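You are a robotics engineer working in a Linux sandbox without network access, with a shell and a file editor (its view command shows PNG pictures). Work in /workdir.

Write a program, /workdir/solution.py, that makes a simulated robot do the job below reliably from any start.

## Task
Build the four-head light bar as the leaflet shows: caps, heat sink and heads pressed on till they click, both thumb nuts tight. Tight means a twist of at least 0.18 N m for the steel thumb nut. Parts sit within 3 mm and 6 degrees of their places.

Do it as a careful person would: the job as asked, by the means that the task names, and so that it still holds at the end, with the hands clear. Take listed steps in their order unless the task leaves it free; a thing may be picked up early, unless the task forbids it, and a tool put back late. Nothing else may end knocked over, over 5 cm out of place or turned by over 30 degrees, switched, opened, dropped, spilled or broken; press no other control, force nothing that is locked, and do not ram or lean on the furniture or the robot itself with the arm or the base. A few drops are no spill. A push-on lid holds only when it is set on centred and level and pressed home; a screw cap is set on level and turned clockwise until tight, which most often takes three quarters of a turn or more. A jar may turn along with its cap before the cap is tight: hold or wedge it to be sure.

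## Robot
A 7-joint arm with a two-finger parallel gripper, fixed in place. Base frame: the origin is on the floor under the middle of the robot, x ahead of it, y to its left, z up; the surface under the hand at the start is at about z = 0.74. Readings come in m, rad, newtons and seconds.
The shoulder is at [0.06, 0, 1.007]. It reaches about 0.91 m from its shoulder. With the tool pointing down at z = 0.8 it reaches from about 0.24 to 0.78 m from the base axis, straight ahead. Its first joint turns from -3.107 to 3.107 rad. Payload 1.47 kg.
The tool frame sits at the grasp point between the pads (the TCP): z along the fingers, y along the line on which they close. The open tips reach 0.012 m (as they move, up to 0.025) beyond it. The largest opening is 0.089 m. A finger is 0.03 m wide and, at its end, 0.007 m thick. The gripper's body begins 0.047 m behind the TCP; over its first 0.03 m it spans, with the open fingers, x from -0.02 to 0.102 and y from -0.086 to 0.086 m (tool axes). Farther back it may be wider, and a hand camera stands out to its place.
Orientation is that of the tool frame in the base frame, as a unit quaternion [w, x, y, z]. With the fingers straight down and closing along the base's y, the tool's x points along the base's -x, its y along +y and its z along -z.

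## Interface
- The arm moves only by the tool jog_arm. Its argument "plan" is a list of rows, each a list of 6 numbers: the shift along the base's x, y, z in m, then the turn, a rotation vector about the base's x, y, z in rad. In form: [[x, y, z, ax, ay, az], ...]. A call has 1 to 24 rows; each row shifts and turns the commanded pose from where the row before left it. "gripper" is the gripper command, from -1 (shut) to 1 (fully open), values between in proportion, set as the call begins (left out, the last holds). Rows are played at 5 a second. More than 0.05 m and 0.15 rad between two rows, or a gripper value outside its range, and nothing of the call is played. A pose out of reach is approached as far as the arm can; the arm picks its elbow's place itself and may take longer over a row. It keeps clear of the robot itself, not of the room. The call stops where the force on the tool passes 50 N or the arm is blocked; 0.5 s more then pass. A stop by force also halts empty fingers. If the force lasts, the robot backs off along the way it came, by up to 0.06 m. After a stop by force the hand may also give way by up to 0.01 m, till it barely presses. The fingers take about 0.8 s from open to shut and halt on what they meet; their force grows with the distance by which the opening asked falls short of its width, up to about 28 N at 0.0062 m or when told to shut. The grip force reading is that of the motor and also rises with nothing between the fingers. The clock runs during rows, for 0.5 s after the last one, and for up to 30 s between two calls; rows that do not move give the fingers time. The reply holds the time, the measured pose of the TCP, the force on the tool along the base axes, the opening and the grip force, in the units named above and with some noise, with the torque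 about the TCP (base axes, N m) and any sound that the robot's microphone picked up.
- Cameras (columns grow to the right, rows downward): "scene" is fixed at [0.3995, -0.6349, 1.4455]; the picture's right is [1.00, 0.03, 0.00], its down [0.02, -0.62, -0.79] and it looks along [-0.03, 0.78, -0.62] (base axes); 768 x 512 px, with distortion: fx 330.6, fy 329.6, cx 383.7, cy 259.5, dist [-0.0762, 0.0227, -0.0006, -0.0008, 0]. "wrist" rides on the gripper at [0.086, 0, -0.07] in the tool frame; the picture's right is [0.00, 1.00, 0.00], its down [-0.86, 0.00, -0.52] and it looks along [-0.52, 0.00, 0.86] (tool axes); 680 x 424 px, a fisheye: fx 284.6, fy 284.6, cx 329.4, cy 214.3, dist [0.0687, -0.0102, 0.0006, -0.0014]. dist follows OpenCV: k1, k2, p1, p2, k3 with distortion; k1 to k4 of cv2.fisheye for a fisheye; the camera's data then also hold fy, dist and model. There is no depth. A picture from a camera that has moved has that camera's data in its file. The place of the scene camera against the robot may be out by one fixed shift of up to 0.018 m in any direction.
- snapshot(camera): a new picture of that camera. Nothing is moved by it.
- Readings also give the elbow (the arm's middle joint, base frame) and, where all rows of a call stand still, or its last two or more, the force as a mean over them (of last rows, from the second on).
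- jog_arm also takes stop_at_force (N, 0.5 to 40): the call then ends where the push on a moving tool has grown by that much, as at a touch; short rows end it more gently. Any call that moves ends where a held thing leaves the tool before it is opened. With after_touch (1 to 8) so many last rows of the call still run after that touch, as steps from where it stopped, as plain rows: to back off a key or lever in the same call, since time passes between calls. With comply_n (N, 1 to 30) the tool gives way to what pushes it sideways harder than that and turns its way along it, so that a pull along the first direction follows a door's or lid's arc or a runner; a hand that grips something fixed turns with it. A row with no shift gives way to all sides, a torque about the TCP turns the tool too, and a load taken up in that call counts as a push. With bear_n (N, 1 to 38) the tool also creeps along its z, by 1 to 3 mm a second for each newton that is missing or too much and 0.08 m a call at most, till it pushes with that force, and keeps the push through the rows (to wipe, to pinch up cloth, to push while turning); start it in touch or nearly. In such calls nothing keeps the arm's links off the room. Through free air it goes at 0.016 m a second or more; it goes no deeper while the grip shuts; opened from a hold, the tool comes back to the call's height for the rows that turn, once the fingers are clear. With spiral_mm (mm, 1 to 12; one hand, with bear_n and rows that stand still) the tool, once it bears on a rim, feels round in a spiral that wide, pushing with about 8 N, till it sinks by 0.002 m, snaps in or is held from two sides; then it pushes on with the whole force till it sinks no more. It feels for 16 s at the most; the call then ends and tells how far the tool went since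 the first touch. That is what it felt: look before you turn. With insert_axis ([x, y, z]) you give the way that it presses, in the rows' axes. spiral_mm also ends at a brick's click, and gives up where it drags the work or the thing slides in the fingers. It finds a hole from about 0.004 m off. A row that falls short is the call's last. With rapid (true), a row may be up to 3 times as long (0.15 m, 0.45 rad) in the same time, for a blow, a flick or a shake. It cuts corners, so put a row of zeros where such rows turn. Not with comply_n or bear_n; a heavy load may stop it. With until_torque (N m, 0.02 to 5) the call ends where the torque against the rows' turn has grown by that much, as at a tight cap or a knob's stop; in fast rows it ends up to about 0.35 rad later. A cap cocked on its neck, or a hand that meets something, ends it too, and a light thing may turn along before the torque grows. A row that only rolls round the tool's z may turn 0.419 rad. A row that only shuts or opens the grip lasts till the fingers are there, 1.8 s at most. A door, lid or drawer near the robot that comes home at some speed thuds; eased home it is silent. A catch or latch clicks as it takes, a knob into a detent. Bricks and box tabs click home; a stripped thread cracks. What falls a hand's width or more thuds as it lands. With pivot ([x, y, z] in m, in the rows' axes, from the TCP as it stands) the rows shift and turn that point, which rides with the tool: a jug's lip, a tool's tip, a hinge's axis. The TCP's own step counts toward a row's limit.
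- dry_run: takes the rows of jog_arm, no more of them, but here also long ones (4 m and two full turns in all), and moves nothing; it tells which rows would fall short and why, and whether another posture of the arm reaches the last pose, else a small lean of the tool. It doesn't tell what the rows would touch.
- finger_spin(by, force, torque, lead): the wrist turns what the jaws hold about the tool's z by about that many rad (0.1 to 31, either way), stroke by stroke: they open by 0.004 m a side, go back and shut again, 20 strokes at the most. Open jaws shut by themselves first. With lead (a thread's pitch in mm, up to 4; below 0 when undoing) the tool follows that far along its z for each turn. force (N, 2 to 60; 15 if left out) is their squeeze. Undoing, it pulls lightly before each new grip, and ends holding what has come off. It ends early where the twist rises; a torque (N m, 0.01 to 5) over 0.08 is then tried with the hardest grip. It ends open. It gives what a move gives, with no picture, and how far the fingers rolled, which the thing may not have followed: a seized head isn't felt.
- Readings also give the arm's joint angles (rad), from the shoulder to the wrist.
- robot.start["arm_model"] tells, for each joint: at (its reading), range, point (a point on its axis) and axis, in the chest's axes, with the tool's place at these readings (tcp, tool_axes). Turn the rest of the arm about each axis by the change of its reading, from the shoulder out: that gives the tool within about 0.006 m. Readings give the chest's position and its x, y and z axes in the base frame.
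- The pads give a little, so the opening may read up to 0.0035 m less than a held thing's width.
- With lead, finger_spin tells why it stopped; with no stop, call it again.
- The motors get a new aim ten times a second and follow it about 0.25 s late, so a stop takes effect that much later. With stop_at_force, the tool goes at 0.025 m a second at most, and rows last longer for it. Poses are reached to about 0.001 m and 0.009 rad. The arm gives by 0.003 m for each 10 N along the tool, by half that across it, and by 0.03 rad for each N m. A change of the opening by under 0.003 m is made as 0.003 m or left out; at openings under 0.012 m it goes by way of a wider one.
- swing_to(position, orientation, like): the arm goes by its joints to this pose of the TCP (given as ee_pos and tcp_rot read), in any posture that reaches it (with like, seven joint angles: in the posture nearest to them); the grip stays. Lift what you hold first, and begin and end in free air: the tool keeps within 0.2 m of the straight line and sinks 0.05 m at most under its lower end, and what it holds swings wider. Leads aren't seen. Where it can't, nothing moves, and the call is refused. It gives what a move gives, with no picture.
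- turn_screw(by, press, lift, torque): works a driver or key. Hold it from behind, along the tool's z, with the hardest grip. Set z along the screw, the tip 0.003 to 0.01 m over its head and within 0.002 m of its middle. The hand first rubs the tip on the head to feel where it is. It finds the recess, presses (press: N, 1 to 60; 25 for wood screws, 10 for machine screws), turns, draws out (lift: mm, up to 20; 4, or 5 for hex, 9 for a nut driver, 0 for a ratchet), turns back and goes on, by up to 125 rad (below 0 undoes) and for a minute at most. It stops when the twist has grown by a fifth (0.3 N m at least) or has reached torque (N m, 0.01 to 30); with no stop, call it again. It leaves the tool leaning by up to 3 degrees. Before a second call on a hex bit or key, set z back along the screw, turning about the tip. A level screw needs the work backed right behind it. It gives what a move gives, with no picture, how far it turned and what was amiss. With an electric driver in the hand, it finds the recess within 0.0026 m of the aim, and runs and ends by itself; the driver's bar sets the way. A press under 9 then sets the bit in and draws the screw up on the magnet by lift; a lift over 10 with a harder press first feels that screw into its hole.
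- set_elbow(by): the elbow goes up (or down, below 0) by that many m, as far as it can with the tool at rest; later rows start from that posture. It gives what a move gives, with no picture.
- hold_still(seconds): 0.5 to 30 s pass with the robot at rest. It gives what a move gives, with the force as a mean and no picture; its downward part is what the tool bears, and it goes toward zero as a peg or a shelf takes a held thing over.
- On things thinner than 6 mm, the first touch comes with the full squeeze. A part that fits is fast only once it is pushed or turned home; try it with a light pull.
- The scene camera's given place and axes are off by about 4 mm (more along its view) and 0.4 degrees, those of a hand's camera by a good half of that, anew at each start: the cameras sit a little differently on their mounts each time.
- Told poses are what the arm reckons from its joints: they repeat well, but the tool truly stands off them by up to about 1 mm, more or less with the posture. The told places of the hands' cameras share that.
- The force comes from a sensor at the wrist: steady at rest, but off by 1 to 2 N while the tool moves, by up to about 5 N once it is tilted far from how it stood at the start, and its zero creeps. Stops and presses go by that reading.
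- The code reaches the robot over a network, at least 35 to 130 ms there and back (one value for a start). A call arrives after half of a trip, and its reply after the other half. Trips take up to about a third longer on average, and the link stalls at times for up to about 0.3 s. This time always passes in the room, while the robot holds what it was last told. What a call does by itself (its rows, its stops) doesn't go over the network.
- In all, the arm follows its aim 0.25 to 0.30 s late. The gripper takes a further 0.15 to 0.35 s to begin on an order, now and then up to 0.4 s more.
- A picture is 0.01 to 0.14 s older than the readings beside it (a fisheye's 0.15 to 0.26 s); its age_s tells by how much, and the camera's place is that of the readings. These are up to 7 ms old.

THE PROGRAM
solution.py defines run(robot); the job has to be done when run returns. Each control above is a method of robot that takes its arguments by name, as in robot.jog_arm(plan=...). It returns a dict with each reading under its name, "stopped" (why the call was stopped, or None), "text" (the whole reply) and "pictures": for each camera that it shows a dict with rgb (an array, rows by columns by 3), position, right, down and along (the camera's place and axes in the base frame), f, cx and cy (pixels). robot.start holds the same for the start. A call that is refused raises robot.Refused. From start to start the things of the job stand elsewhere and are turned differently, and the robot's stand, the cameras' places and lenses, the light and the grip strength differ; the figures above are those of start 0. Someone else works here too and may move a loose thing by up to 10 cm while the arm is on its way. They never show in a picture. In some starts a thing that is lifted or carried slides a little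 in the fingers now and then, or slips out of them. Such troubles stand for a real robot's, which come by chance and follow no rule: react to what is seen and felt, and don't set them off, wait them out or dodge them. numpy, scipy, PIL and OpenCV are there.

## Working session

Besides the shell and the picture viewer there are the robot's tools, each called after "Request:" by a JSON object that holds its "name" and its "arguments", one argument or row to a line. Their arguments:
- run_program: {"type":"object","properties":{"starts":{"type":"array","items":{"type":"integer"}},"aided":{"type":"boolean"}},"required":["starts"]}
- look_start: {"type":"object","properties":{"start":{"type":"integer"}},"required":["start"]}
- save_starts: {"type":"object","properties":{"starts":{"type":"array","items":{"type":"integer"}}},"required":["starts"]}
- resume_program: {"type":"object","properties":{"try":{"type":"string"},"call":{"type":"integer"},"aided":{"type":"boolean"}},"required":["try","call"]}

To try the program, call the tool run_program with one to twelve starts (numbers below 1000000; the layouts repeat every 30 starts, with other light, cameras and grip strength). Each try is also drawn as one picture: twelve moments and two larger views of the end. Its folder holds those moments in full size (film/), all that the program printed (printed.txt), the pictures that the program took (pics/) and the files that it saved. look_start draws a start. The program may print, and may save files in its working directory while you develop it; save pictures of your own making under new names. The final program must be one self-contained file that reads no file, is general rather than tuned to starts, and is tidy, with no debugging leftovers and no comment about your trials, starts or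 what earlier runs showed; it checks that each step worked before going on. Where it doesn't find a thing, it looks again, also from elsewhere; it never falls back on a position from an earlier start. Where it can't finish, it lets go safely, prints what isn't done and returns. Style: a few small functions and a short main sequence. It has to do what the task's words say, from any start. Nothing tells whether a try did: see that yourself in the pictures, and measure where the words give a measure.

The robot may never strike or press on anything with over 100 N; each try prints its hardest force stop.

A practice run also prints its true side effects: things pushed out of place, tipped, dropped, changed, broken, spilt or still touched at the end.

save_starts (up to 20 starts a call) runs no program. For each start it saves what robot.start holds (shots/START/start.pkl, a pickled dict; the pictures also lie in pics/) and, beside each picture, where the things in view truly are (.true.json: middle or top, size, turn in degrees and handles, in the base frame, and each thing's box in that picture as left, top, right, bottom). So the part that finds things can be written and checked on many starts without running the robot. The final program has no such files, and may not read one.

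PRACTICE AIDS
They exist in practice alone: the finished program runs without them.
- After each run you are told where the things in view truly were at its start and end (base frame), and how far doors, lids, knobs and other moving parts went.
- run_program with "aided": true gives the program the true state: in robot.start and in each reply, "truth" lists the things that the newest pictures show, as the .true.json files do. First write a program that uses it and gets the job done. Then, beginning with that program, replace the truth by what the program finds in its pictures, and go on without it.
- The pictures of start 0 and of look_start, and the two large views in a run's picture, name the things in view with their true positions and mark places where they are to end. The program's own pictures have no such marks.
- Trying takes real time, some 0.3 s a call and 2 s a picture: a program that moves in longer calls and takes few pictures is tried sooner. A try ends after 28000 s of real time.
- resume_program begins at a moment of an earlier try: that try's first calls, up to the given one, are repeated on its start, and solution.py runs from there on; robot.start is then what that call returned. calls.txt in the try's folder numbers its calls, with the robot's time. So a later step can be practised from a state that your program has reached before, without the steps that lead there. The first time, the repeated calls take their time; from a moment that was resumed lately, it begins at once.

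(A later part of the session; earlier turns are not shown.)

```bash
cd /workdir; cat src/g_plan.py
```

```text
# ---------------------------------------------------------------- planning

# Room round the hand, and the cost of having no more. The least is only for getting at a stray.
MARGINS = {0.008: 0.0, 0.005: 0.4, 0.0025: 1.2, 0.001: 5.0}


@dataclass
class Grasp:
    """A thing, and the tool's pose in the thing's frame."""
    thing: Thing
    grip: Grip
    tool: np.ndarray
    lean: float = 0.0
    skew: float = 0.0
    cost: float = 0.0
    slide: float = 0.0          # how far the thing has slid down in the fingers

    @property
    def pose(self):
        """The tool's pose before the fingers close."""
        return turned_about(self.thing.middle, self.skew * UP) @ self.thing.pose @ self.tool


@dataclass
class Bench:
    """What is known of the bench, and the arm that works at it."""
    arm: Arm
    fitted: list                    # the bar and what is on it
    loose: list = field(default_factory=list)
    held: Grasp = None
    outline: np.ndarray = None
    surveys: int = 0
    failed: list = field(default_factory=list)      # tool poses at which a grasp didn't work

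    @property
    def bar(self):
        return self.fitted[0].pose

    @property
    def things(self):
        return self.fitted + self.loose

    @property
    def due(self):
        """The kind of each part that is still to be fitted, in the leaflet's order."""
        return [kind for kind in PARTS for _ in self.free_places(kind)]

    @property
    def ceiling(self):
        """A height that is safely over everything but the leaflet."""
        return max(s[:, 2].max() for s in solids_of(t for t in self.things if t.kind is not LEAFLET)) + 0.025

    @property
    def carried(self):
        """The held thing, where it is now."""
        grasp = self.held
        return Thing(grasp.thing.kind, shifted(self.arm.tool @ inverse(grasp.tool), -grasp.slide * UP))

    def free_places(self, kind):
        taken = [apply(inverse(self.bar), t.pose[:3, 3]) / MM for t in self.fitted if t.kind is kind]
        return [place for place in kind.seat.places if all(apart(place, other) > 10 for other in taken)]

    def relief(self, margin, without=None):
        return Relief(self.bar, solids_of(t for t in self.things if t is not without), margin)

    def reliefs(self, thing):
        """All but this thing, grown by each of the margins."""
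        return [self.relief(margin, without=thing) for margin in MARGINS if thing.astray or margin > 0.002]

    def body(self):
        """Points on the hand and on what it holds, with some room for that to slide, in the tool frame."""
        if not self.held:
            return hand_points(MAX_GAP - 0.07, 0.035)
        thing = self.carried
        skins = apply(thing.pose, np.vstack([skin(solid, 0.008) for solid in thing.kind.solids])) - 0.01 * UP
        return np.vstack([hand_points(self.held.grip.width * MM), apply(inverse(self.arm.tool), skins)])

    def inland(self, point):
        """How far a point is from the bench's edge."""
        return cv2.pointPolygonTest(self.outline, (float(point[0]), float(point[1])), True)


def crowding(reliefs, points):
    """The cost of having the hand's points this near to other things."""
    return next((cost for relief, cost in zip(reliefs, MARGINS.values())
                 if relief.headroom(points) > 0.0008), math.inf)


def reachable(bench, T, relief):
    """Whether the arm gets to T without touching anything, and can lift a thing from there."""
    joints = bench.arm.posture(T)
    return (joints is not None and relief.headroom(bench.arm.forearm(joints)) > 0
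            and bench.arm.posture(shifted(T, (bench.ceiling - BENCH_Z) * UP)) is not None)


def has_failed(bench, T):
    return any(apart(T[:, 3], other[:, 3]) < 0.02 and norm(T - other) < 0.3 for other in bench.failed)


def awkwardness(bench, grasp, reliefs):
    """A cost that grows with the tool's roll and with what is in its way or its sight."""
    T, points = grasp.pose, grasp.grip.points
    if any(reliefs[-1].headroom(apply(T, points[::stride])) < 0 for stride in (31, 1)) or has_failed(bench, T):
        return math.inf
    hidden = reliefs[2].hides(grasp.thing.middle + 0.01 * UP, apply(T, bench.arm.camera[:3, 3]) + 0.1 * UP)
    return crowding(reliefs, apply(T, points)) + hidden + 0.1 * abs(bench.arm.polar(T)[5])


def best_first(bench, thing, options):
    """Those of these grasps that the arm can do, the best first."""
    reliefs = bench.reliefs(thing)
    queue = sorted((grasp.cost + abs(grasp.lean) + grasp.lean ** 2 + abs(grasp.skew), index, False, grasp)
                   for index, grasp in enumerate(options))
    while queue and queue[0][0] < math.inf:
        cost, index, weighed, grasp = heapq.heappop(queue)
        if not weighed:
            heapq.heappush(queue, (cost + awkwardness(bench, grasp, reliefs), index, True, grasp))
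        elif reachable(bench, grasp.pose, reliefs[1]):
            grasp.cost = cost
            yield grasp


def grasps(thing, grips):
    """The ways to take a thing in these grips, of which the earlier are the better."""
    for rank, grip in enumerate(grips):
        for yaw, lean, shift, skew in itertools.product(grip.yaws, grip.leans, grip.shifts, grip.skews):
            yield Grasp(thing, grip, grip.pose(yaw, lean, shift), lean, skew, rank)


def crossings(thing):
    """Tool poses in a stray's frame, near to fingers down, that close across its core.

    Each is at a point by which the core can be held, and comes with the width there and a cost."""
    core, up = thing.kind.core, thing.pose[2, :3]
    half = np.ptp(core, axis=0) / 2
    flats = half * (bool(thing.kind.period), bool(thing.kind.period), 1)
    sides = [(math.cos(yaw), math.sin(yaw), 0) for yaw in (turns(4) if thing.kind.period else ANY)]
    for across in np.array([*sides, UP, -UP]):
        if abs(across @ up) < 0.55:
            level = np.cross(up, across) / norm(np.cross(up, across))
            axes = np.c_[level, across, np.cross(level, across)]
            offsets = np.array([(0, 0, 0), (0.6, 0, 0), (-0.6, 0, 0), (0, 0, -0.6)]) @ axes.T * flats
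            for offset in np.unique(np.round(offsets / 0.003), axis=0) * 0.003:
                T = pose(core.mean(0) + offset)
                T[:3, :3] = axes
                yield T, 2 * norm(half * across), 2 * abs(across @ up) + norm(offset / half)


def skewings(thing, across):
    """Turns of the fingers away from this line across a stray, each with how much wider it is then."""
    corners, across = np.vstack(thing.solids), thing.pose[:3, :3] @ across
    yield 0.0, 0
    for skew in np.arange(-4, 5) / 5 * (abs(across[2]) < 0.15):
        slack = round((np.ptp(corners @ apply(upright((0, 0, 0), skew), across)) - np.ptp(corners @ across)) / MM)
        if slack > 0:
            yield skew, slack


def stray_grasps(thing):
    """The ways to take a part that lies anyhow, with the cost of how it can then be set down."""
    kind = thing.kind
    if thing.pose[2, 2] > 0.8:
        for grasp in grasps(thing, kind.grips + kind.other_grips):
            yield replace(grasp, cost=grasp.cost + 2)
    points = np.vstack([skin(solid) for solid in kind.solids]) if kind.period else kind.core
    for T, width, cost in crossings(thing):
        grips = [(Grip(round(width / MM, 1), play=play + slack / 2, slack=slack), skew, 3 * bool(skew) + 5 / play)
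                 for (skew, slack), play in itertools.product(skewings(thing, T[:3, 1]), (8, 4, 2))]
        for lean, along, depth in itertools.product(LEANS, (0, 6, -6, 12, -12), (8, 4, 2)):
            tool = T @ pose(turn=(0, lean, 0)) @ pose((along * MM, 0, depth * MM - tip_depth(width)))
            x, y, z = apply(inverse(tool), points).T
            in_the_way = (abs(x) < 0.017) & (abs(y) > width / 2 + 0.0012) & (z < tip_depth(width) + 0.002)
            if not in_the_way.any() and z.min() > -0.04:
                total = cost + 0.02 * abs(along) + 2 / depth + resting(Grasp(thing, grips[0][0], tool, lean))[0]
                yield from (Grasp(thing, grip, tool, lean, skew, total + extra)
                            for grip, skew, extra in grips if not skew or grip.open_gap < MAX_GAP)


def touches(thing):
    """The ways to lay both finger tips, or one of them, on the top of a stray."""
    top = inverse(thing.pose) @ pose((*thing.middle[:2], np.vstack(thing.solids)[:, 2].max()))
    for opening, side in ((0, 0), *itertools.product((25, 45, 70), (-1, 1))):
        grip = Grip(opening, play=0, drags=True)
        for yaw, lean, shift in itertools.product(ANY, LEANS[:5], (0, 10, -10)):
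            tool = top @ grip.pose(yaw, lean, shift) @ pose((0, side * (opening / 2 + 3.5) * MM, 0))
            yield Grasp(thing, grip, tool, lean, cost=abs(side) + 2 * abs(lean) + 0.05 * abs(shift))


def fitting_grasp(bench, things):
    """The best grasp in which one of these things can be fitted straight away, or None."""
    options = [next(best_first(bench, thing, grasps(thing, thing.kind.grips)), None)
               for thing in things if thing.pose[2, 2] > 0.8 or thing.kind is COVER]
    return min(filter(None, options), key=lambda grasp: grasp.cost, default=None)


def free_spots(bench, thing):
    """Places on the bench within easy reach that have room for the thing, the best first."""
    points = apply(bench.bar, list(itertools.product(*(np.arange(*span, 0.025) for span in AREA.T), [0])))
    radius, spots = radius_of(thing.kind.solids), []
    for point, room in zip(points, bench.relief(0, without=thing).room(points, 0, 0)):
        spare = min(room, bench.inland(point) - 0.02) - radius
        out = apart(point, bench.arm.shoulder)
        if spare > 0.012 and 0.36 < out < 0.72:
            cost = abs(apart(point, thing.middle) - 0.2) - 10 * min(spare, 0.06) + 20 * max(0, out - 0.66)
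            spots.append((cost, point))
    return [point for _, point in sorted(spots, key=lambda spot: spot[0])]


def roomier_spots(bench, thing):
    """Places near a stray that have more room round them: the best on its own level first, then lower ones."""
    relief, level = bench.relief(0, without=thing), np.vstack(thing.solids)[:, 2].min() - bench.bar[2, 3]
    far, yaw = np.array([(0, 0), *itertools.product((0.012, 0.025, 0.04, 0.06, 0.09, 0.14), turns(48))]).T
    spots = thing.middle + np.c_[far * np.cos(yaw), far * np.sin(yaw), 0 * far]
    for step_down in (0.01, 0.05):
        worth = np.minimum(relief.room(spots, level - step_down, level + 0.003), 0.05) - 0.03 * far
        yield from (spots[i] for i in np.argsort(-worth)
                    if worth[i] > worth[0] + 0.002 and bench.inland(spots[i]) > 0.06)


def resting(grasp):
    """How badly the grasped thing comes down at best, with the tool's lean and height for that.

    It should stand upright, or else lie on a face, and fall no further than it must."""
    kind, leans = grasp.thing.kind, np.arange(-9, 27) / 20
    ups = np.c_[np.sin(leans), 0 * leans, -np.cos(leans)]
    part = (ups @ apply(inverse(grasp.tool), np.vstack(kind.solids)).T).min(1)
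    hand = (ups @ np.vstack(fingers(FINGER, grasp.grip.width * MM) + PALM).T).min(1) - MM
    tilts = np.arccos(np.clip(ups @ grasp.tool[2, :3], -1, 1))
    topples_at = math.atan2(*np.ptp(kind.core, axis=0)[::2])
    costs = (3 * np.round(tilts / (TURN / 4)) + 4 * (wrap(tilts, TURN / 4) / topples_at) ** 2
             + np.maximum(0, part - hand) / 0.005 + 0.5 * abs(leans - grasp.lean))
    best = costs.argmin()
    return costs[best], leans[best], -min(part[best], hand[best])


def setting(grasp):
    """The tool's pose that brings the grasped thing down at the origin.

    The camera is toward x, unless the thing comes to lie: then the thing's top is."""
    _, lean, height = resting(grasp)
    T = pointing_down(height * UP, 0, lean)
    rest = T @ inverse(grasp.tool)
    turn = -math.atan2(rest[1, 2], rest[0, 2]) if rest[2, 2] < 0.7 else 0
    return upright((0, 0, 0), turn) @ shifted(T, apply(rest, grasp.thing.kind.middle) * (-1, -1, 0))


def parking(bench, grasp):
    """A tool pose for putting the grasped thing down where it can then be taken on, or None."""
    thing, down, onward = grasp.thing, setting(grasp), grasp.thing.kind.grips[0]
    reliefs = bench.reliefs(thing)
    again = [down @ inverse(grasp.tool) @ onward.pose(yaw, onward.leans[0], onward.shifts[0])
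             for yaw in onward.yaws[::1 + len(onward.yaws) // 8]]

    def suits(T, grip):
        return (not has_failed(bench, T) and crowding(reliefs, apply(T, grip.points)) < 1
                and reachable(bench, T, reliefs[0]))

    for spot in free_spots(bench, thing)[:150]:
        for roll in (0, 0.5, -0.5, 1, -1, 1.6, -1.6, 2.3, -2.3):
            frame = upright(spot, bench.arm.polar(pose(spot))[0] + roll)
            goal = frame @ down
            if suits(goal, grasp.grip) and (thing.astray or any(suits(frame @ T, onward) for T in again)):
                return goal
    return None


def dragging(bench, grasp):
    """A shift that draws the thing under the finger tips straight to a better place, or None."""
    thing, hand = grasp.thing, apply(grasp.pose, grasp.grip.points) - 0.002 * UP
    reliefs = bench.reliefs(thing)
    body = apply(thing.pose, skin(thing.kind.solids[0])) + MM * UP
    if thing.astray:
        body += 0.5 * (thing.middle - body)
    for spot in (roomier_spots if thing.astray else free_spots)(bench, thing):
        shifts = np.linspace(0, (spot - thing.middle) * (1, 1, 0), 24)[1:]
        if (all(reliefs[-1].headroom(points + shift) > 0 for points in (body, hand) for shift in shifts)
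                and all(reachable(bench, shifted(grasp.pose, shift), reliefs[1]) for shift in shifts[::-4])):
            return shifts[-1]
    return None


def parking_grasp(bench, things):
    """A grasp in which one of these things, or else one that is in their way, can be moved; or None."""
    def distance(other):
        return min((apart(other.middle, thing.middle) for thing in things), default=math.inf)

    near = [t for t in bench.loose if t.kind in SMALL_PARTS and t not in things and distance(t) < 0.1]
    for thing in things + sorted(near, key=distance):
        ways = [stray_grasps(thing), touches(thing)] if thing.astray else [grasps(thing, thing.kind.other_grips)]
        for options, count in zip(ways, (6, 60)):
            for grasp in itertools.islice(best_first(bench, thing, options), count):
                if (dragging if grasp.grip.drags else parking)(bench, grasp) is not None:
                    return grasp
    return None


def seat_pose(bar, grasp, place, height):
    """The pose of a grasped part over its place, turned so that the camera is behind the bar."""
    kind = grasp.thing.kind
    spare = wrap(TURN / 4 - kind.seat.yaw - yaw_of(grasp.tool))
    turn = round(spare / kind.period) * kind.period if kind.period else spare
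    return bar @ upright(MM * np.array([*place, height]), kind.seat.yaw + turn)


def cheapest_way(cost, start, end):
    """The cells on the cheapest way over a grid of costs."""
    steps = [step for step in itertools.product((-1, 0, 1), repeat=2) if any(step)]
    total = np.full(cost.shape, math.inf)
    total[end] = 0
    for _ in range(sum(cost.shape)):
        total = np.min([total] + [np.roll(total, step, (0, 1)) + norm(step) * cost for step in steps], 0)
    way = [start]
    while way[-1] != end:
        way.append(min((tuple(np.add(way[-1], step) % cost.shape) for step in steps), key=total.__getitem__))
    return way + [end]


def route(bench, start, end):
    """Points from start to end that keep over the bare bench where they can."""
    half = bench.held.grip.width * MM / 2
    near, far = (bench.relief(half + margin).heights[::10, ::10] for margin in (0.035, 0.07))
    heights = np.maximum(near, far - 0.06)
    rows, columns = np.indices(heights.shape)
    points = apply(bench.bar, 10 * MM * np.stack([columns, rows, 0 * rows], -1) + (*Relief.LOW, 0))

    def distances(point):
        return np.linalg.norm((points - point)[..., :2], axis=-1)

    near_edge = np.apply_along_axis(bench.inland, -1, points) < 0.06
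    hard_to_reach = abs(distances(bench.arm.shoulder) - 0.49) > 0.19
    cost = 1 + heights / 0.015 + 20 * (near_edge | hard_to_reach)
    ends = [np.unravel_index(distances(point).argmin(), heights.shape) for point in (start, end)]
    way = np.array([points[cell] for cell in cheapest_way(cost, *ends)])
    way = ndimage.gaussian_filter1d(way, 2, axis=0, mode="nearest")
    return way + np.linspace(start - way[0], end - way[-1], len(way))


def low_path(bench, goal):
    """Tool poses that lift the held thing and bring it over the goal, just clear of all on the way."""
    arm, relief, body = bench.arm, bench.relief(0.012), bench.body()
    way = route(bench, arm.tcp, goal[:3, 3])[:, :2]
    run = np.r_[0, np.cumsum(np.linalg.norm(np.diff(way, axis=0), axis=1) + 1e-9)]
    first, last = arm.polar(arm.tool)[3:], arm.polar(goal)[3:]
    shares = np.linspace(0, 1, 2 + int(max(run[-1] / 0.018, norm(last - first) / 0.1)))
    places = np.transpose([np.interp(shares * run[-1], run, column) for column in way.T])
    poses = [arm.from_polar(*arm.polar(pose((x, y, 0)))[:3], *(first + share * (last - first)))
             for (x, y), share in zip(places, shares)]
    needed = np.array([0.012 - relief.headroom(apply(T, body)) for T in poses])
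    needed[[0, -1]] = np.maximum(needed[[0, -1]], (arm.tcp[2], goal[2, 3]))
    index = np.arange(len(poses))
    heights = (needed - 0.014 * np.maximum(0, abs(index[:, None] - index) - 1)).max(1)
    return [shifted(T, height * UP) for T, height in zip(poses, heights)]
```

```bash
cd /workdir; for s in 266 267 268 269 271 274; do echo "=== $s"; grep -E 'DROP|take |drag |gap |way |TROUBLE|FETCHED|GAVE' runs/025_start$s/log.txt | grep -v 'take motor' | cut -c1-170; done
```

```text
=== 266
#135 260s/698 TROUBLE the motor is no longer where it was
#309 554s/1327 take cap [379.31, -157.51, 0.0, -0.0, 0.0] w 14 play 7 lean 0 skew 0 cost 0.000291 rest [0.0, 0.0, 0.03] slack 0 
#319 571s/1344 FETCHED 0 strays left
#319 571s/1356 DROP cap wall [215.39, -60.19] tip False fall 2.64
#462 851s/2383 take cap [383.47, -22.0, 0.0, -0.0, 0.0] w 14 play 7 lean 0 skew 0 cost 0.0104 rest [0.0, 0.0, 0.03] slack 0 
#473 879s/2403 FETCHED 0 strays left
#473 879s/2417 DROP cap plate [-140.0, 11.82] tip True fall 4.19
#492 910s/2601 take cap* [-143.28, 41.65, 45.11, -1.91, 1.43] w 14 play 6.5 lean 0 skew 0.6 cost 10.3 rest [3.06, 0.1, 0.03] slack 5 
#520 981s/2734 take cap* [-332.91, 32.65, 6.55, -0.42, 1.53] w 14 play 8 lean 0 skew 0 cost 2.72 rest [1.18, 1.25, 0.03] slack 0 
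#546 1038s/2816 take cap [-478.06, -113.99, 0.0, -0.0, 0.0] w 14 play 7 lean 0 skew 0 cost 0.0105 rest [0.0, 0.0, 0.03] slack 0 
#555 1061s/2834 FETCHED 0 strays left
#555 1061s/2840 DROP cap gap [-164.73, -68.08] tip True fall 9.2
#570 1090s/2896 take cap [-35.18, -147.63, 0.0, 0.0, 0.0] w 14 play 7 lean 0 skew 0 cost 0.0221 rest [0.0, 0.0, 0.03] slack 0 
#581 1115s/2918 FETCHED 0 strays left
#581 1115s/2925 DROP cap wall [28.84, -60.19] tip True fall 10.5
#715 1347s/3433 take cap* [27.51, -109.43, 5.88, 1.15, 1.5] w 14 play 10.5 lean 0 skew 0.6 cost 6.57 rest [1.01, 1.25, 0.03] slack 5 
#722 1376s/3451 gap 0
#723 1377s/3452 TROUBLE the fingers didn't get hold of the cap
#820 1541s/3762 take cap* [7.03, -79.9, 6.46, 2.06, 1.51] w 14 play 8 lean 0.15 skew 0 cost 5.28 rest [1.59, 1.25, 0.03] slack 0 
#846 1594s/3846 take cap [320.83, -63.88, 0.0, -0.0, 0.0] w 14 play 7 lean 0 skew 0 cost 0.00526 rest [0.0, 0.0, 0.03] slack 0 
#855 1620s/3864 FETCHED 0 strays left
=== 267
#85 147s/295 take heat sink [10.48, -116.99, 0.0, 0.55, 0.0] w 24 play 7 lean 0 skew 0 cost 0.0308 rest [0.0, 0.0, 0.04] slack 0 
#97 163s/314 FETCHED 0 strays left
#97 163s/322 DROP heat sink gap [-95.74, -62.98] tip False fall 2.95
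#113 184s/405 take heat sink* [-96.16, -87.83, 24.66, -1.49, 0.06] w 24 play 8 lean 0 skew 0 cost 6.06 rest [4.17, 1.3, 0.03] slack 0 
#138 243s/508 take heat sink* [-399.7, -95.81, 13.68, -2.75, 1.45] w 24 play 8 lean -0.15 skew 0 cost 2.46 rest [1.2, 1.2, 0.02] slack 0 
#166 299s/619 take heat sink [-428.53, -110.39, 0.0, -0.1, 0.0] w 24 play 7 lean 0 skew 0 cost 0.05 rest [0.0, 0.0, 0.04] slack 0 
#176 326s/639 FETCHED 0 strays left
#176 326s/648 DROP heat sink wall [71.95, -64.46] tip True fall 8.97
#193 353s/750 take heat sink* [75.75, -63.05, 17.22, -0.42, 1.57] w 24 play 8 lean 0 skew 0 cost 4.2 rest [0.98, 1.3, 0.03] slack 0 
#202 386s/775 gap 0
#203 388s/777 TROUBLE the fingers didn't get hold of the heat sink
#306 563s/1472 take heat sink* [138.86, -80.75, 13.31, -0.86, 1.43] w 24 play 8 lean 0 skew 0 cost 3.26 rest [0.77, 1.25, 0.03] slack 0 
#313 600s/1495 gap 26.5
#314 602s/1497 TROUBLE the fingers didn't get hold of the heat sink
#444 854s/2496 take heat sink* [140.55, -79.05, 14.07, 2.64, 1.54] w 24 play 8 lean -0.3 skew 0 cost 3.66 rest [0.78, 1.1, 0.03] slack 0 
#471 918s/2631 take heat sink [348.29, 116.92, 0.0, -0.05, 0.0] w 24 play 7 lean 0 skew 0 cost 0.0348 rest [0.0, 0.0, 0.04] slack 0 
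#481 948s/2658 FETCHED 0 strays left
#481 948s/2667 DROP heat sink strip [-174.14, -100.4] tip False fall 3.01
#616 1182s/3276 take heat sink* [168.49, 38.82, 58.44, 1.55, 0.28] w 24 play 8.5 lean 0 skew -0.8 cost 13.9 rest [5.04, 1.3, 0.04] slack 13 
#623 1213s/3298 gap 0
#624 1214s/3299 TROUBLE the fingers didn't get hold of the heat sink
#754 1432s/3769 take heat sink* [214.17, 36.85, 106.62, 1.59, 0.3] w 24 play 8 lean 0 skew 0 cost 5.84 rest [3.63, 1.2, 0.04] slack 0 
#762 1457s/3784 gap 0
#763 1458s/3785 TROUBLE the fingers didn't get hold of the heat sink
#893 1712s/4403 take heat sink* [196.84, -9.33, 121.29, 3.12, 0.09] w 24 play 8 lean 0 skew 0 cost 5.29 rest [3.96, 1.2, 0.03] slack 0 
#901 1744s/4423 gap 0
#902 1746s/4424 TROUBLE the fingers didn't get hold of the heat sink
#1032 2003s/4881 take cap [103.34, -151.35, 0.0, -0.0, 0.0] w 14 play 7 lean 0 skew 0 cost 0.00119 rest [0.0, 0.0, 0.03] slack 0 
#1041 2031s/4899 FETCHED 0 strays left
#1041 2031s/4901 DROP cap wall [224.69, -60.19] tip False fall 2.54
#1175 2270s/5269 take cap [-83.47, -182.15, 0.0, -0.0, 0.0] w 14 play 7 lean 0 skew 0 cost 0.00342 rest [0.0, 0.0, 0.03] slack 0 
#1184 2292s/5288 FETCHED 0 strays left
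=== 268
#108 180s/341 take cap [26.21, -92.96, 0.0, 0.0, 0.0] w 14 play 7 lean 0 skew 0 cost 0.0315 rest [0.0, 0.0, 0.03] slack 0 
#118 195s/357 FETCHED 0 strays left
#118 195s/370 DROP cap gap [-150.94, -62.22] tip True fall 7.57
#132 218s/540 take cap* [-158.7, -82.83, 12.91, 1.38, 0.57] w 14 play 4 lean 0.45 skew 0 cost 13.1 rest [3.87, 1.25, 0.03] slack 0 
#159 286s/677 take cap* [-353.81, -118.85, 7.44, 0.12, 1.55] w 14 play 8 lean 0 skew 0 cost 2.9 rest [1.23, 1.25, 0.03] slack 0 
#185 346s/790 take cap [-304.68, -12.42, 0.0, -0.0, 0.0] w 14 play 7 lean 0 skew 0 cost 0.00261 rest [0.0, 0.0, 0.03] slack 0 
#194 373s/809 FETCHED 0 strays left
#194 373s/827 DROP cap gap [-119.51, -66.32] tip True fall 22.4
#210 398s/1004 take cap* [-114.2, -63.14, 7.18, 0.7, 1.51] w 14 play 4.5 lean 0.15 skew -0.6 cost 10.7 rest [1.62, 1.25, 0.03] slack 5 
#240 474s/1095 take cap* [-304.91, -10.11, 6.02, 0.96, 1.46] w 14 play 8 lean 0 skew 0 cost 2.47 rest [1.03, 1.2, 0.03] slack 0 
#265 526s/1194 take cap [-452.5, -111.24, 0.0, 0.0, 0.0] w 14 play 7 lean 0 skew 0 cost 0.00111 rest [0.0, 0.0, 0.03] slack 0 
#274 550s/1211 FETCHED 0 strays left
#274 550s/1226 DROP cap strip [-39.85, -101.58] tip False fall 2.62
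#291 578s/1385 take cap* [-6.77, -91.45, 6.78, -0.89, 1.35] w 14 play 8 lean 0.3 skew 0 cost 4.59 rest [1.9, 1.2, 0.02] slack 0 
#319 649s/1509 take heat sink [80.43, -101.37, 0.0, -0.05, 0.0] w 24 play 7 lean 0 skew 0 cost 1.21 rest [0.0, 0.0, 0.04] slack 0 
#328 675s/1532 FETCHED 0 strays left
#328 675s/1544 DROP heat sink block [176.96, 4.19] tip True fall 3.17
#344 702s/1844 take heat sink* [185.72, -8.36, 58.72, -1.27, 1.55] w 70 play 0 lean 0 skew 0 cost 2.21 rest [3.0, 0.0, 0.05] slack 0 DRAG
#353 744s/1869 drag [-6.47, -24.15, 0.0] [0.71, -0.53, -2.36]
#387 806s/2280 take heat sink* [185.64, -10.0, 59.79, -2.87, 1.48] w 24 play 7 lean 0 skew -0.4 cost 12.8 rest [0.79, 1.3, 0.03] slack 6 
#414 874s/2410 take heat sink [398.0, -127.79, 0.0, 0.28, 0.0] w 24 play 7 lean 0 skew 0 cost 0.0559 rest [0.0, 0.0, 0.04] slack 0 
#423 904s/2431 FETCHED 0 strays left
#423 904s/2444 DROP heat sink gap [-60.25, -75.95] tip True fall 6.93
#424 912s/2454 TROUBLE the heat sink slipped out
#494 1021s/2766 take heat sink* [152.36, -75.41, 13.27, -2.45, 1.56] w 24 play 8 lean -0.3 skew 0 cost 3.77 rest [0.77, 1.2, 0.03] slack 0 
#522 1077s/2843 take heat sink* [394.7, -134.67, 17.2, 2.93, 0.02] w 24 play 8 lean 0 skew 0 cost 5.5 rest [4.12, 1.25, 0.03] slack 0 
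#540 1121s/2888 REFUSED swing_to it found no way there; nothing moved
#550 1133s/2945 take heat sink* [201.32, -146.73, 13.03, 1.09, 1.54] w 24 play 8 lean 0 skew 0 cost 2.51 rest [1.19, 1.25, 0.03] slack 0 
#576 1186s/3022 take heat sink [393.89, -138.78, 0.0, 1.34, 0.0] w 24 play 7 lean 0 skew 0 cost 0.0499 rest [0.0, 0.0, 0.04] slack 0 
#585 1210s/3043 FETCHED 0 strays left
#585 1210s/3046 DROP heat sink gap [-101.95, -62.79] tip False fall 2.54
#721 1432s/3557 take heat sink* [-140.86, -72.66, 22.17, -2.13, 0.53] w 24 play 11 lean 0.3 skew -0.8 cost 12.3 rest [4.19, 0.9, 0.03] slack 14 
#728 1468s/3581 gap 0
#729 1469s/3582 TROUBLE the fingers didn't get hold of the heat sink
#868 1728s/4241 take heat sink* [-145.08, -65.85, 17.85, -0.22, 0.01] w 24 play 10 lean -0.15 skew 0.2 cost 10.7 rest [3.86, 1.25, 0.03] slack 4 
#893 1800s/4367 take heat sink* [-351.78, -97.27, 12.03, -0.44, 1.51] w 24 play 8 lean 0 skew 0 cost 2.64 rest [1.3, 1.25, 0.03] slack 0 
#921 1865s/4446 take heat sink [-453.54, -111.43, 0.0, 1.26, 0.0] w 24 play 7 lean 0 skew 0 cost 0.0481 rest [0.0, 0.0, 0.04] slack 0 
#932 1894s/4467 FETCHED 0 strays left
=== 269
#49 78s/227 TROUBLE the motor is no longer where it was
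#134 234s/540 take cap [140.5, -182.95, 0.0, 0.0, 0.0] w 14 play 7 lean 0 skew 0 cost 0.000283 rest [0.0, 0.0, 0.03] slack 0 
#144 252s/557 FETCHED 0 strays left
#144 252s/565 DROP cap block [176.16, 22.63] tip False fall 44.5
#158 270s/766 take cap* [178.27, 21.72, 40.23, 2.84, 0.27] w 70 play 0 lean 0 skew 0 cost 1.53 rest [0.47, 0.0, 0.04] slack 0 DRAG
#168 313s/796 drag [-8.48, 8.49, 0.0] [0.09, -0.09, -1.79]
#184 326s/1063 take cap* [169.23, 29.62, 39.07, -2.19, 0.11] w 14 play 4.5 lean -0.15 skew -0.6 cost 12 rest [0.04, -0.1, 0.03] slack 1 
#210 391s/1170 take cap [37.78, -160.25, -0.0, 0.0, 0.0] w 14 play 7 lean 0 skew 0 cost 0.0033 rest [0.0, 0.0, 0.03] slack 0 
#219 417s/1187 FETCHED 0 strays left
#219 417s/1197 DROP cap plate [68.0, -29.39] tip True fall 21.2
#235 442s/1402 take cap* [67.64, -41.57, 46.43, 2.95, 1.53] w 14 play 10 lean 0 skew -0.4 cost 9.23 rest [3.01, 0.0, 0.03] slack 4 
#260 506s/1544 take cap* [249.1, -125.73, 6.45, 2.82, 1.53] w 14 play 8 lean 0 skew 0 cost 4.27 rest [3.01, 0.0, 0.03] slack 0 
#288 565s/1718 take cap* [469.39, -117.73, 6.52, -0.29, 1.53] w 14 play 8 lean 0 skew 0 cost 2.71 rest [1.17, 1.25, 0.03] slack 0 
#315 629s/1877 take cap [544.79, -113.2, 0.0, -0.0, 0.0] w 14 play 7 lean 0 skew 0 cost 0.00912 rest [0.0, 0.0, 0.03] slack 0 
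#324 663s/1901 FETCHED 0 strays left
#324 663s/1914 DROP cap gap [-166.11, -67.12] tip False fall 38.8
#339 691s/2046 take cap [396.82, -59.1, 0.0, -0.0, 0.0] w 14 play 7 lean 0 skew 0 cost 0.0116 rest [0.0, 0.0, 0.03] slack 0 
#350 726s/2073 FETCHED 0 strays left
#350 726s/2089 DROP cap gap [-159.68, -73.29] tip True fall 3.1
#366 755s/2296 take cap* [-135.84, -64.33, 7.91, 0.46, 1.57] w 14 play 5 lean 1 skew -0.2 cost 14.4 rest [1.11, -0.3, 0.03] slack 2 
#390 821s/2434 take cap [-331.75, -38.22, 0.0, -0.0, 0.0] w 14 play 7 lean 0 skew 0 cost 0.0121 rest [0.0, 0.0, 0.03] slack 0 
#399 854s/2456 FETCHED 0 strays left
#399 854s/2465 DROP cap strip [-66.91, -99.35] tip False fall 3.6
#415 878s/2573 take cap [175.99, -94.25, 0.0, -0.0, 0.0] w 14 play 7 lean 0 skew 0 cost 0.238 rest [0.0, 0.0, 0.03] slack 0 
#424 913s/2599 FETCHED 0 strays left
=== 271
#39 46s/168 take sleeve [-330.76, -90.04, 0.0, 0.0, 0.0] w 15 play 7 lean 0 skew 0 cost 0.000661 rest [0.0, 0.0, 0.04] slack 0 
#48 84s/194 FETCHED 0 strays left
#48 84s/204 DROP sleeve strip [-148.88, -113.47] tip True fall 3.22
#62 105s/257 take sleeve* [-150.79, -139.88, 7.2, -0.05, 1.18] w 15 play 8 lean -0.15 skew 0 cost 3.87 rest [1.0, 0.9, 0.03] slack 0 
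#85 157s/351 take sleeve [-352.9, -60.13, 0.0, -0.0, 0.0] w 15 play 7 lean 0 skew 0 cost 0.00157 rest [0.0, 0.0, 0.04] slack 0 
#96 184s/373 FETCHED 0 strays left
#96 184s/375 DROP sleeve strip [-90.75, -106.62] tip True fall 2.94
#110 207s/467 take sleeve [-269.58, -145.63, 0.0, 0.0, 0.0] w 15 play 7 lean 0 skew 0 cost 0.00164 rest [0.0, 0.0, 0.04] slack 0 
#119 235s/488 FETCHED 0 strays left
#119 235s/497 DROP sleeve gap [-51.09, -74.1] tip True fall 6.51
#133 258s/585 take sleeve* [-47.69, -65.9, 7.73, -2.49, 1.34] w 15 play 4 lean 0.8 skew 0 cost 6.97 rest [0.75, -0.45, 0.04] slack 0 
#158 316s/698 take sleeve [-330.0, -58.97, 0.0, -0.0, 0.0] w 15 play 7 lean 0 skew 0 cost 0.00464 rest [0.0, 0.0, 0.04] slack 0 
#167 342s/720 FETCHED 0 strays left
#167 342s/728 DROP sleeve strip [-110.07, -100.31] tip True fall 4.89
#274 535s/1423 take sleeve* [-99.12, -59.95, 7.08, -1.98, 1.55] w 27.5 play 10 lean 0.15 skew 0.4 cost 9.97 rest [3.0, 0.15, 0.03] slack 4 
#301 610s/1570 take sleeve* [-334.78, -48.05, 6.13, 0.35, 1.51] w 15 play 8 lean 0 skew 0 cost 3.82 rest [1.37, 1.3, 0.03] slack 0 
#328 674s/1717 take sleeve [-504.41, -139.79, 0.0, 0.0, 0.0] w 15 play 7 lean 0 skew 0 cost 0.00209 rest [0.0, 0.0, 0.04] slack 0 
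#337 701s/1735 FETCHED 0 strays left
#337 701s/1748 DROP sleeve strip [-102.09, -103.35] tip False fall 2.67
#354 727s/1871 take sleeve [-265.23, -93.89, 0.0, 0.0, 0.0] w 15 play 7 lean 0 skew 0 cost 0.0881 rest [0.0, 0.0, 0.04] slack 0 
#363 756s/1893 FETCHED 0 strays left
=== 274
#132 266s/704 TROUBLE the motor is no longer where it was
#249 460s/1160 take cap [-70.9, -153.92, 0.0, -0.0, 0.0] w 14 play 7 lean 0 skew 0 cost 0.00996 rest [0.0, 0.0, 0.03] slack 0 
#261 479s/1177 FETCHED 0 strays left
#261 479s/1184 DROP cap wall [8.46, -60.19] tip True fall 7.99
#277 503s/1312 take cap [-198.65, -169.33, 0.0, -0.0, 0.0] w 14 play 7 lean 0 skew 0 cost 0.0101 rest [0.0, 0.0, 0.03] slack 0 
#286 534s/1333 FETCHED 0 strays left
#286 534s/1344 DROP cap strip [-74.09, -109.47] tip True fall 4.69
#302 559s/1484 take cap* [-74.69, -108.54, 12.31, 1.17, 1.52] w 14 play 8 lean 0 skew 0 cost 5.46 rest [2.8, 1.2, 0.02] slack 0 
#331 629s/1590 take cap [-308.4, -37.53, 0.0, -0.0, 0.0] w 14 play 7 lean 0 skew 0 cost 0.00978 rest [0.0, 0.0, 0.03] slack 0 
#342 657s/1609 FETCHED 0 strays left
#342 657s/1623 DROP cap wall [128.36, -60.19] tip False fall 4.25
#357 682s/1724 take cap [191.62, -146.76, 0.0, 0.0, 0.0] w 14 play 7 lean 0 skew 0 cost 0.0377 rest [0.0, 0.0, 0.03] slack 0 
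#368 709s/1744 FETCHED 0 strays left
#368 709s/1761 DROP cap gap [-76.33, -63.31] tip False fall 37.8
#384 734s/1859 take cap [278.14, -104.71, 0.0, 0.0, 0.0] w 14 play 7 lean 0 skew 0 cost 0.0494 rest [0.0, 0.0, 0.03] slack 0 
#395 764s/1881 FETCHED 0 strays left
#395 764s/1894 DROP cap plate [-68.0, -5.47] tip False fall 2.69
#480 905s/2346 take cap [2.31, -63.03, 0.0, 0.0, 0.0] w 14 play 3.5 lean 0 skew 0 cost 2.41 rest [0.0, 0.0, 0.03] slack 0 
#490 935s/2367 TROUBLE the cap is no longer where it was
#596 1128s/2853 take thumb nut [5.94, -122.61, -0.0, 0.0, 0.0] w 25.5 play 7 lean 0 skew 0 cost 0.0922 rest [0.0, 0.0, 0.03] slack 0 
#620 1172s/2931 take cap* [-117.53, -67.4, 0.0, 0.0, 0.0] w 14 play 8 lean 0.15 skew 0 cost 3.46 rest [0.0, 0.15, 0.03] slack 0 
#646 1224s/3024 take cap* [-310.16, 36.07, 7.15, 2.04, 1.54] w 14 play 8 lean 0 skew 0 cost 4.06 rest [1.3, 1.2, 0.03] slack 0 
#669 1277s/3113 take cap [-452.93, -88.1, 0.0, 0.0, 0.0] w 14 play 7 lean 0 skew 0 cost 0.0131 rest [0.0, 0.0, 0.03] slack 0 
#678 1299s/3139 FETCHED 0 strays left
```

```bash
cd /workdir; cat src/f_stray.py; cat tmp/rec.sh; cat tmp/lib.py; cat tmp/v1.py
```

```text
# ---------------------------------------------------------------- finding a part that has fallen

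def all_round(count):
    """Directions spread evenly over the sphere."""
    z, angle = np.linspace(-1, 1, 2 * count + 1)[1::2], np.arange(count) * math.pi * (3 - math.sqrt(5))
    return np.c_[np.sqrt(1 - z * z) * np.cos(angle), np.sqrt(1 - z * z) * np.sin(angle), z]


SIGHTS = all_round(300)


def hull_edges(hull, spacing):
    """Short pieces of a hull's edges: their middles, their runs and the normals of their two faces."""
    pieces = []
    for face, (corners, others) in enumerate(zip(hull.simplices, hull.neighbors)):
        for corner, other in enumerate(others):
            a, b = hull.points[np.delete(corners, corner)]
            normals, count = hull.equations[[face, other], :3], math.ceil(norm(b - a) / spacing)
            if face < other and normals[0] @ normals[1] < 0.9999:
                pieces += [(a + (b - a) * (i + 0.5) / count, (b - a) / count, *normals) for i in range(count)]
    return pieces


def first_hits(hulls, points, sight):
    """How far beyond each point a look from this side meets a hull, with the normal there and which it is."""
    depths, normals = [], []
    for hull in hulls:
        planes = hull.equations
        rate = planes[:, :3] @ sight + 1e-9
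        reach = (points @ planes[:, :3].T + planes[:, 3]) / rate
        front = np.where(rate > 0, reach, -np.inf)
        depths.append(np.where(front.max(1) < reach[:, rate < 0].min(1) - 1e-5, front.max(1), np.inf))
        normals.append(planes[front.argmax(1), :3])
    nearest, each = np.argmin(depths, 0), np.arange(len(points))
    return np.array(depths)[nearest, each], np.array(normals)[nearest, each], nearest


def some_of(weights, count):
    run = np.cumsum(weights)
    return np.searchsorted(run, (np.arange(count) + 0.5) * run[-1] / count)


@lru_cache
def sketches(kind):
    """What shows of a part from each of the sights: points on its edges, with their runs, their faces'
    normals and their whole length; and points on its faces, with their normals and shades."""
    hulls = [ConvexHull(solid - kind.middle) for solid, _ in kind.shape]
    shades = np.array([shade for _, shade in kind.shape])
    edges = np.array([piece for hull in hulls for piece in hull_edges(hull, kind.size / 15)])
    points, runs, sides = edges[:, 0], edges[:, 1], edges[:, 2:]
    rays = np.random.default_rng(0).uniform(-0.5, 0.5, (600, 3)) * np.ptp(points, axis=0)
    sharp, rows = sides.prod(1).sum(1) < 0.6, []
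    for sight in SIGHTS:
        facing = sides @ sight > 0
        shown = np.flatnonzero(facing.any(1) & (sharp | ~facing.all(1)))
        shown = shown[first_hits(hulls, points[shown], sight)[0] > -0.0003]
        lengths = np.linalg.norm(np.cross(runs[shown], sight), axis=1)
        shown = shown[some_of(lengths, 96)]
        depths, normals, solids = first_hits(hulls, rays, sight)
        hit = some_of(np.isfinite(depths), 96)
        rows.append((points[shown], runs[shown], (sides * facing[..., None])[shown], lengths.sum(),
                     rays[hit] - depths[hit, None] * sight, normals[hit], shades[solids[hit]]))
    return [np.array(column, np.float32) for column in zip(*rows)]


def likeness(view, images, kind, turns, places, stride):
    """How well a picture bears out a part in each of these attitudes and places.

    Its edges have to show, above all those of the faces that the light from above makes bright;
    its faces have to be shaded so, and not to be bare bench."""
    sight = (np.einsum("ni,nij->nj", view.eye - places, turns) @ SIGHTS.T).argmax(1)
    points, runs, sides, length, spots, normals, shades = (
        table[sight, ::stride] if table.ndim > 1 else table[sight] / table.mean() for table in sketches(kind))
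    real, imaginary, bright, bare = images

    def pixels(points):
        return view.project(points @ turns.transpose(0, 2, 1) + places[:, None])

    def at(image, pixels):
        return np.float32(image[tuple(np.clip(np.round(pixels), 0, view.size - 1).astype(int).T[::-1])].T)

    def light(normals):
        return np.maximum(0, np.einsum("n...i,ni->n...", normals, turns[:, 2])) ** 2

    starts, spots = pixels(points), pixels(spots)
    way = (pixels(points + runs) - starts) @ (1, 1j)
    match = ((at(real, starts) + 1j * at(imaginary, starts)) * np.conj(way) / (way + 1e-9)).real
    edges = np.average(match, 1, 0.25 + light(sides).max(2))
    both = np.array([at(bright, spots) + 10, shades * (0.4 + 0.6 * light(normals))])
    seen, due = both / both.mean(2, keepdims=True) - 1
    shading = (2 * (seen * due).mean(1) + 0.01) / ((seen ** 2 + due ** 2).mean(1) + 0.01)
    return (edges - 0.2) * np.sqrt(length) + 0.5 * shading - 0.7 * at(bare, spots).mean(1)


def clues(view, kind, blur):
    """A picture's edges, its brightness and what can't be this part, blurred by so many pixels."""
    bare = 1 - np.nan_to_num(view.stuff["part"], nan=1) * view.free
    if kind is CAP:
        bare = np.clip(2 - view.channel("blue") / 30, 0, 1)
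    lines = ndimage.gaussian_filter(view.lines(), blur) * 2.5 * blur
    lines /= np.maximum(1, abs(lines))
    bright = ndimage.gaussian_filter(view.channel("bright"), blur - 1)
    return np.float16([lines.real, lines.imag, bright, bare])


def varied(turns, places, scores, count):
    """The indices of the best scores, with a handicap for each better one that is tilted and placed alike."""
    groups = np.c_[np.digitize(turns[:, 2, 2], (-0.7, 0.7, 0.98)), np.round(places[:, :2] / 0.03)]
    order, better = np.argsort(-scores)[:30 * count], Counter()
    handicaps = []
    for group in map(tuple, groups[order]):
        better[group] += 1
        handicaps.append(4 * better[group] / count)
    return order[np.argsort(handicaps - scores[order])[:count]]


class Search:
    """Tries a part in many attitudes and places against some pictures, from coarse to fine."""
    STAGES = ((2.5, 600, 0.002, 4, 3), (1.5, 200, 0.001, 8, 2), (1, 48, 0.0006, 16, 1))

    def __init__(self, views, kind, bar, known):
        self.views, self.kind, self.relief = views, kind, Relief(bar, solids_of(known))
        self.lookalikes = [(thing.middle, 0.35 * kind.size) for thing in known if thing.kind is kind]
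        self.lookalikes += [(apply(thing.pose, 0.08 * UP), 0.042) for thing in known if thing.kind is COVER]
        self.random, self.images = np.random.default_rng(0), {}
        self.skin = 0.92 * (np.vstack([skin(s, kind.size / 5) for s in kind.solids]) - kind.middle)

    def focus(self, blur):
        self.images.update((view, clues(view, self.kind, blur)) for view in self.views)

    def clearance(self, turns, places):
        return reduce(np.minimum, (self.relief.gaps(turns @ point + places) for point in self.skin))

    def scores(self, turns, places, stride=1):
        """The mean likeness in the three most telling of the four pictures that show each place best."""
        clarity = np.array([view.clarity(places) * view.sees(places) for view in self.views])
        chosen = (clarity >= np.sort(clarity, 0)[-4:][0]) & (clarity > 0)
        scores = np.full(clarity.shape, -0.3)
        for view, row, some in zip(self.views, scores, chosen):
            row[some] = likeness(view, self.images[view], self.kind, turns[some], places[some], stride)
        return np.sort(scores, 0)[-3:].mean(0)

    def dropped(self, spots):
        """The part lying at these spots, mostly on one of its faces."""
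        count, random = len(spots), self.random
        tilts = np.choose(random.choice(5, count, p=(0.25, 0.3, 0.1, 0.2, 0.15)),
                          [0, TURN / 4, TURN / 2, 0.8 * random.random(count), math.pi * random.random(count)])
        angles = np.c_[random.integers(4, size=count) * TURN / 4, tilts, TURN * random.random(count)]
        turns = Rotation.from_euler("zyz", angles).as_matrix()
        return turns, spots - self.clearance(turns, spots)[:, None] * UP + 0.04 * self.kind.size * UP / 2

    def improved(self, turns, places, step, stride, tries=8):
        """Each attitude and place, or the best of a few near it, with its score."""
        turns, places = np.repeat(turns, tries, 0), np.repeat(places, tries, 0)
        steps = step * self.random.normal(size=(len(turns), 6)) * (self.random.random((len(turns), 6)) < 0.5)
        steps *= self.random.lognormal(0, 0.8, (len(turns), 1))
        steps[::tries] = 0
        turns = Rotation.from_rotvec(steps[:, 3:] / (0.4 * self.kind.size)).as_matrix() @ turns
        places = places + steps[:, :3]
        clearance = self.clearance(turns, places)
        scores = self.scores(turns, places, stride) - 20 * np.maximum(abs(clearance - 0.003) - 0.004, 0)
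        for middle, radius in self.lookalikes:
            scores -= np.linalg.norm(places - middle, axis=1) < radius
        best = scores.reshape(-1, tries).argmax(1) + np.arange(0, len(turns), tries)
        return turns[best], places[best], scores[best]

    def results(self, spots, count):
        """The ways in which the pictures may show the part near these spots, with scores, the best first."""
        spots = spots[self.random.integers(len(spots), size=count)] + self.random.normal(0, 0.002, (count, 3))
        self.focus(2.5)
        turns, places, scores = map(np.concatenate, zip(*(self.improved(*self.dropped(some), 0, 3, tries=1)
                                                          for some in np.array_split(spots, count // 2500))))
        for blur, keep, step, rounds, stride in self.STAGES:
            best = varied(turns, places, scores, keep)
            turns, places = turns[best], places[best]
            self.focus(blur)
            for _ in range(rounds):
                turns, places, scores = self.improved(turns, places, step, stride)
        if self.kind is SLEEVE:     # its two ends are alike
            turns[turns[:, 2, 2] < 0] *= (1, -1, -1)
        poses = np.tile(np.eye(4), (len(turns), 1, 1))
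        poses[:, :3, :3], poses[:, :3, 3] = turns, places - turns @ self.kind.middle
        return [(scores[i], Thing(self.kind, poses[i], astray=True)) for i in np.argsort(-scores)]

    def ratings(self, things):
        """The scores of these things just as they are."""
        self.focus(1)
        return self.scores(np.array([thing.pose[:3, :3] for thing in things]),
                           np.array([thing.middle for thing in things]))


class CoverSearch(Search):
    """The cover is hollow, so that it can hang on the bar at any slant. It keeps about parallel to it."""

    def clearance(self, turns, places):
        return np.minimum(super().clearance(turns, places), 0.003)

    def dropped(self, spots):
        count, random, bar = len(spots), self.random, inverse(self.relief.to_bar)
        angles = np.c_[random.uniform(-1.7, 1.7, count), random.normal(yaw_of(bar), 0.06, count)]
        heights = bar[2, 3] + random.uniform(0.035, 0.13, count)
        return Rotation.from_euler("xz", angles).as_matrix(), np.c_[spots[:, :2], heights]

    def results(self, spots, count):
        score, cover = super().results(spots, count)[0]
        spread = [0.003, 0.003, 0.003, 0.03, 0.01, 0.01]
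        cover.pose, share = fit(self.views, COVER.look, cover.pose, spread, (4, 3, 2), frame=cover.pose)
        return [(max(score, share), cover)]


def search_for(views, kind, bar, known):
    return CoverSearch(views, kind, bar, []) if kind is COVER else Search(views, kind, bar, known)


for s in "${@:2}"; do echo "=== $s"; grep -E "DROP|examine|suspects|TROUBLE|take .*\*|parked|GAVE|gap |way |proud|Trace|Error|heard.*thud|limit" runs/$1_start$s/log.txt | sed -E 's/ [0-9]+s\/[0-9]+//; s/\.0([],])/\1/g; s/, /,/g; s/True/*/g; s/False/-/g' | cut -c1-190; done
import glob, pickle, json, sys, os
for _f in sorted(glob.glob('/workdir/src/[a-y]_*.py')): exec(compile(open(_f).read(),_f,'exec'))
def ld(f,cam='wrist'): return pickle.load(open(f,'rb'))['pictures'][cam]
NOM=np.eye(4); _a=np.array([-0.5172,0,0.8558]); NOM[:3]=np.c_[[0,1,0],np.cross(_a,[0,1,0]),_a,[0.086,0,-0.07]]
def draw(view,edges,T,zoom=3,crop=None,gamma=0.7):
    im=(255*(view.rgb[:,:,::-1]/255.)**gamma).astype(np.uint8)
    im=cv2.resize(im,None,fx=zoom,fy=zoom,interpolation=cv2.INTER_CUBIC)
    px=view.project(apply(T,edges.points)); m=edges.misses(T)
    for p,s,e in zip(px,edges.strength,m):
        cv2.circle(im,tuple(np.round(((p+0.5)*zoom-0.5)*8).astype(int)),8,(0,255,0) if s>0.3 and abs(e)<1 else (0,0,255),-1,shift=3)
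    if crop is not None:
        c=((px.mean(0) if len(px) else np.array([340,212]))*zoom).astype(int); im=cv2.getRectSubPix(im,(crop,crop),(float(c[0]),float(c[1])))
    return im
def grid(ims,n):
    ims=list(ims)
    while len(ims)%n: ims.append(np.zeros_like(ims[0]))
    return np.vstack([np.hstack(ims[i:i+n]) for i in range(0,len(ims),n)])
def load_views(path,mount=np.eye(4)):
    rec=pickle.load(open(path,'rb'))
    return rec,[View(r['pic'],mount,[apply(r['tool'],s) for s in fingers(FINGER_AS_SEEN,r["gap"])+PALM_AS_SEEN]) for r in rec]
def ortho(view,T,z,half=(55,55),ppm=5,gamma=0.7,step=10):
    """T-frame plane at height z(mm); x right, y up"""
    xs=np.arange(-half[0],half[0],1/ppm); ys=np.arange(half[1],-half[1],-1/ppm)
    X,Y=np.meshgrid(xs,ys); P=apply(T,np.stack([X,Y,0*X+z],-1)*MM)
    m=view.project(P).astype(np.float32)
    im=cv2.remap(view.rgb[:,:,::-1].copy(),m,None,cv2.INTER_CUBIC)
    im=(255*(im/255.)**gamma).astype(np.uint8)
    if step:
      for x in range(-500,501,step):
        for y in range(-500,501,step):
            if abs(x)<half[0] and abs(y)<half[1]:
                cv2.drawMarker(im,(int(round((x+half[0])*ppm)),int(round((half[1]-y)*ppm))),(255,0,255) if x and y else (0,255,255),0,5,1)
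    return im
def zoom(view,P,half=60,k=5,gamma=0.7,solids=(),color=(0,255,255)):
    c=np.round(view.project(np.array(P))).astype(int)
    im=cv2.getRectSubPix(view.rgb[:,:,::-1].copy(),(2*half+1,2*half+1),(float(c[0]),float(c[1])))
    im=cv2.resize((255*(im/255.)**gamma).astype(np.uint8),None,fx=k,fy=k,interpolation=cv2.INTER_CUBIC)
    for s in solids:
        px=view.outline(s)[1]; q=(px-c+half+0.5)*k-0.5
        cv2.polylines(im,[np.round(q*8).astype(np.int32)],True,color,1,cv2.LINE_AA,shift=3)
    return im
def load_rec(path):
    rec=pickle.load(open(path,'rb'))
    return rec,[View(r['pic'],r['mount'],[apply(r['tool'],s) for s in fingers(FINGER_AS_SEEN,r["gap"])+PALM_AS_SEEN]) for r in rec]
from PIL import Image
def kname(k): return k.name
KINDS={kname(k):k for k in (*PARTS,BAR,STRIP,LEAFLET)}
def note(*a): pass
_shots={}
def shots(run):
    if run not in _shots: _shots[run]=pickle.load(open(f'/workdir/runs/{run}/shots.pkl','rb'))
    return _shots[run]
def shot(run,call,off=0):
    s=min(shots(run),key=lambda s:abs(s['call']-call))
    fs=sorted(glob.glob(f"/workdir/runs/{run}/pics/*_wrist.png"),key=lambda f:int(os.path.basename(f).split('_')[0])); f=fs[len(fs)-len(shots(run))+[x['call'] for x in shots(run)].index(s['call'])]
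    pic=dict(s['pic'],rgb=np.array(Image.open(f).convert('RGB')))
    v=View(pic,s['mount'],[apply(s['tool'],x) for x in fingers(FINGER_AS_SEEN,s['gap'])+PALM_AS_SEEN]); v.s=s; v.tool=s['tool']
    st=s['state']
    if st:
        v.fitted=[Thing(KINDS[n],T) for n,T in st['fitted']]; v.loose=[Thing(KINDS[n],T,a) for (n,T),a in zip(st['loose'],st.get('astray',[False]*99)) if n in KINDS]; v.bar=v.fitted[0].pose
        v.held=st['held'] and Thing(KINDS[st['held'][0]],s['tool']@inverse(st['held'][1]))
    return v
def label(im,t): cv2.putText(im,t,(4,16),0,0.5,(0,255,255),1,cv2.LINE_AA); return im
def held_shots(run): return [s['call'] for s in shots(run) if s['state'] and s['state']['held']]
exec(open('/workdir/tmp/lib.py').read())
ims=[]
for run,call,P in (('024_start251',224,(-51,-72,8)),('024_start254',222,(-143,-106,14)),('024_start256',271,(-154,-111,13))):
    ss=[s['call'] for s in shots(run) if s['call']<=call][-3:]
    for c in ss:
        v=shot(run,c); p=apply(v.bar,np.array(P)*MM)
        ims.append(label(zoom(v,p,half=70,k=3),f'{run} {c}'))
cv2.imwrite('/workdir/tmp/v1.png',grid(ims,3))
```

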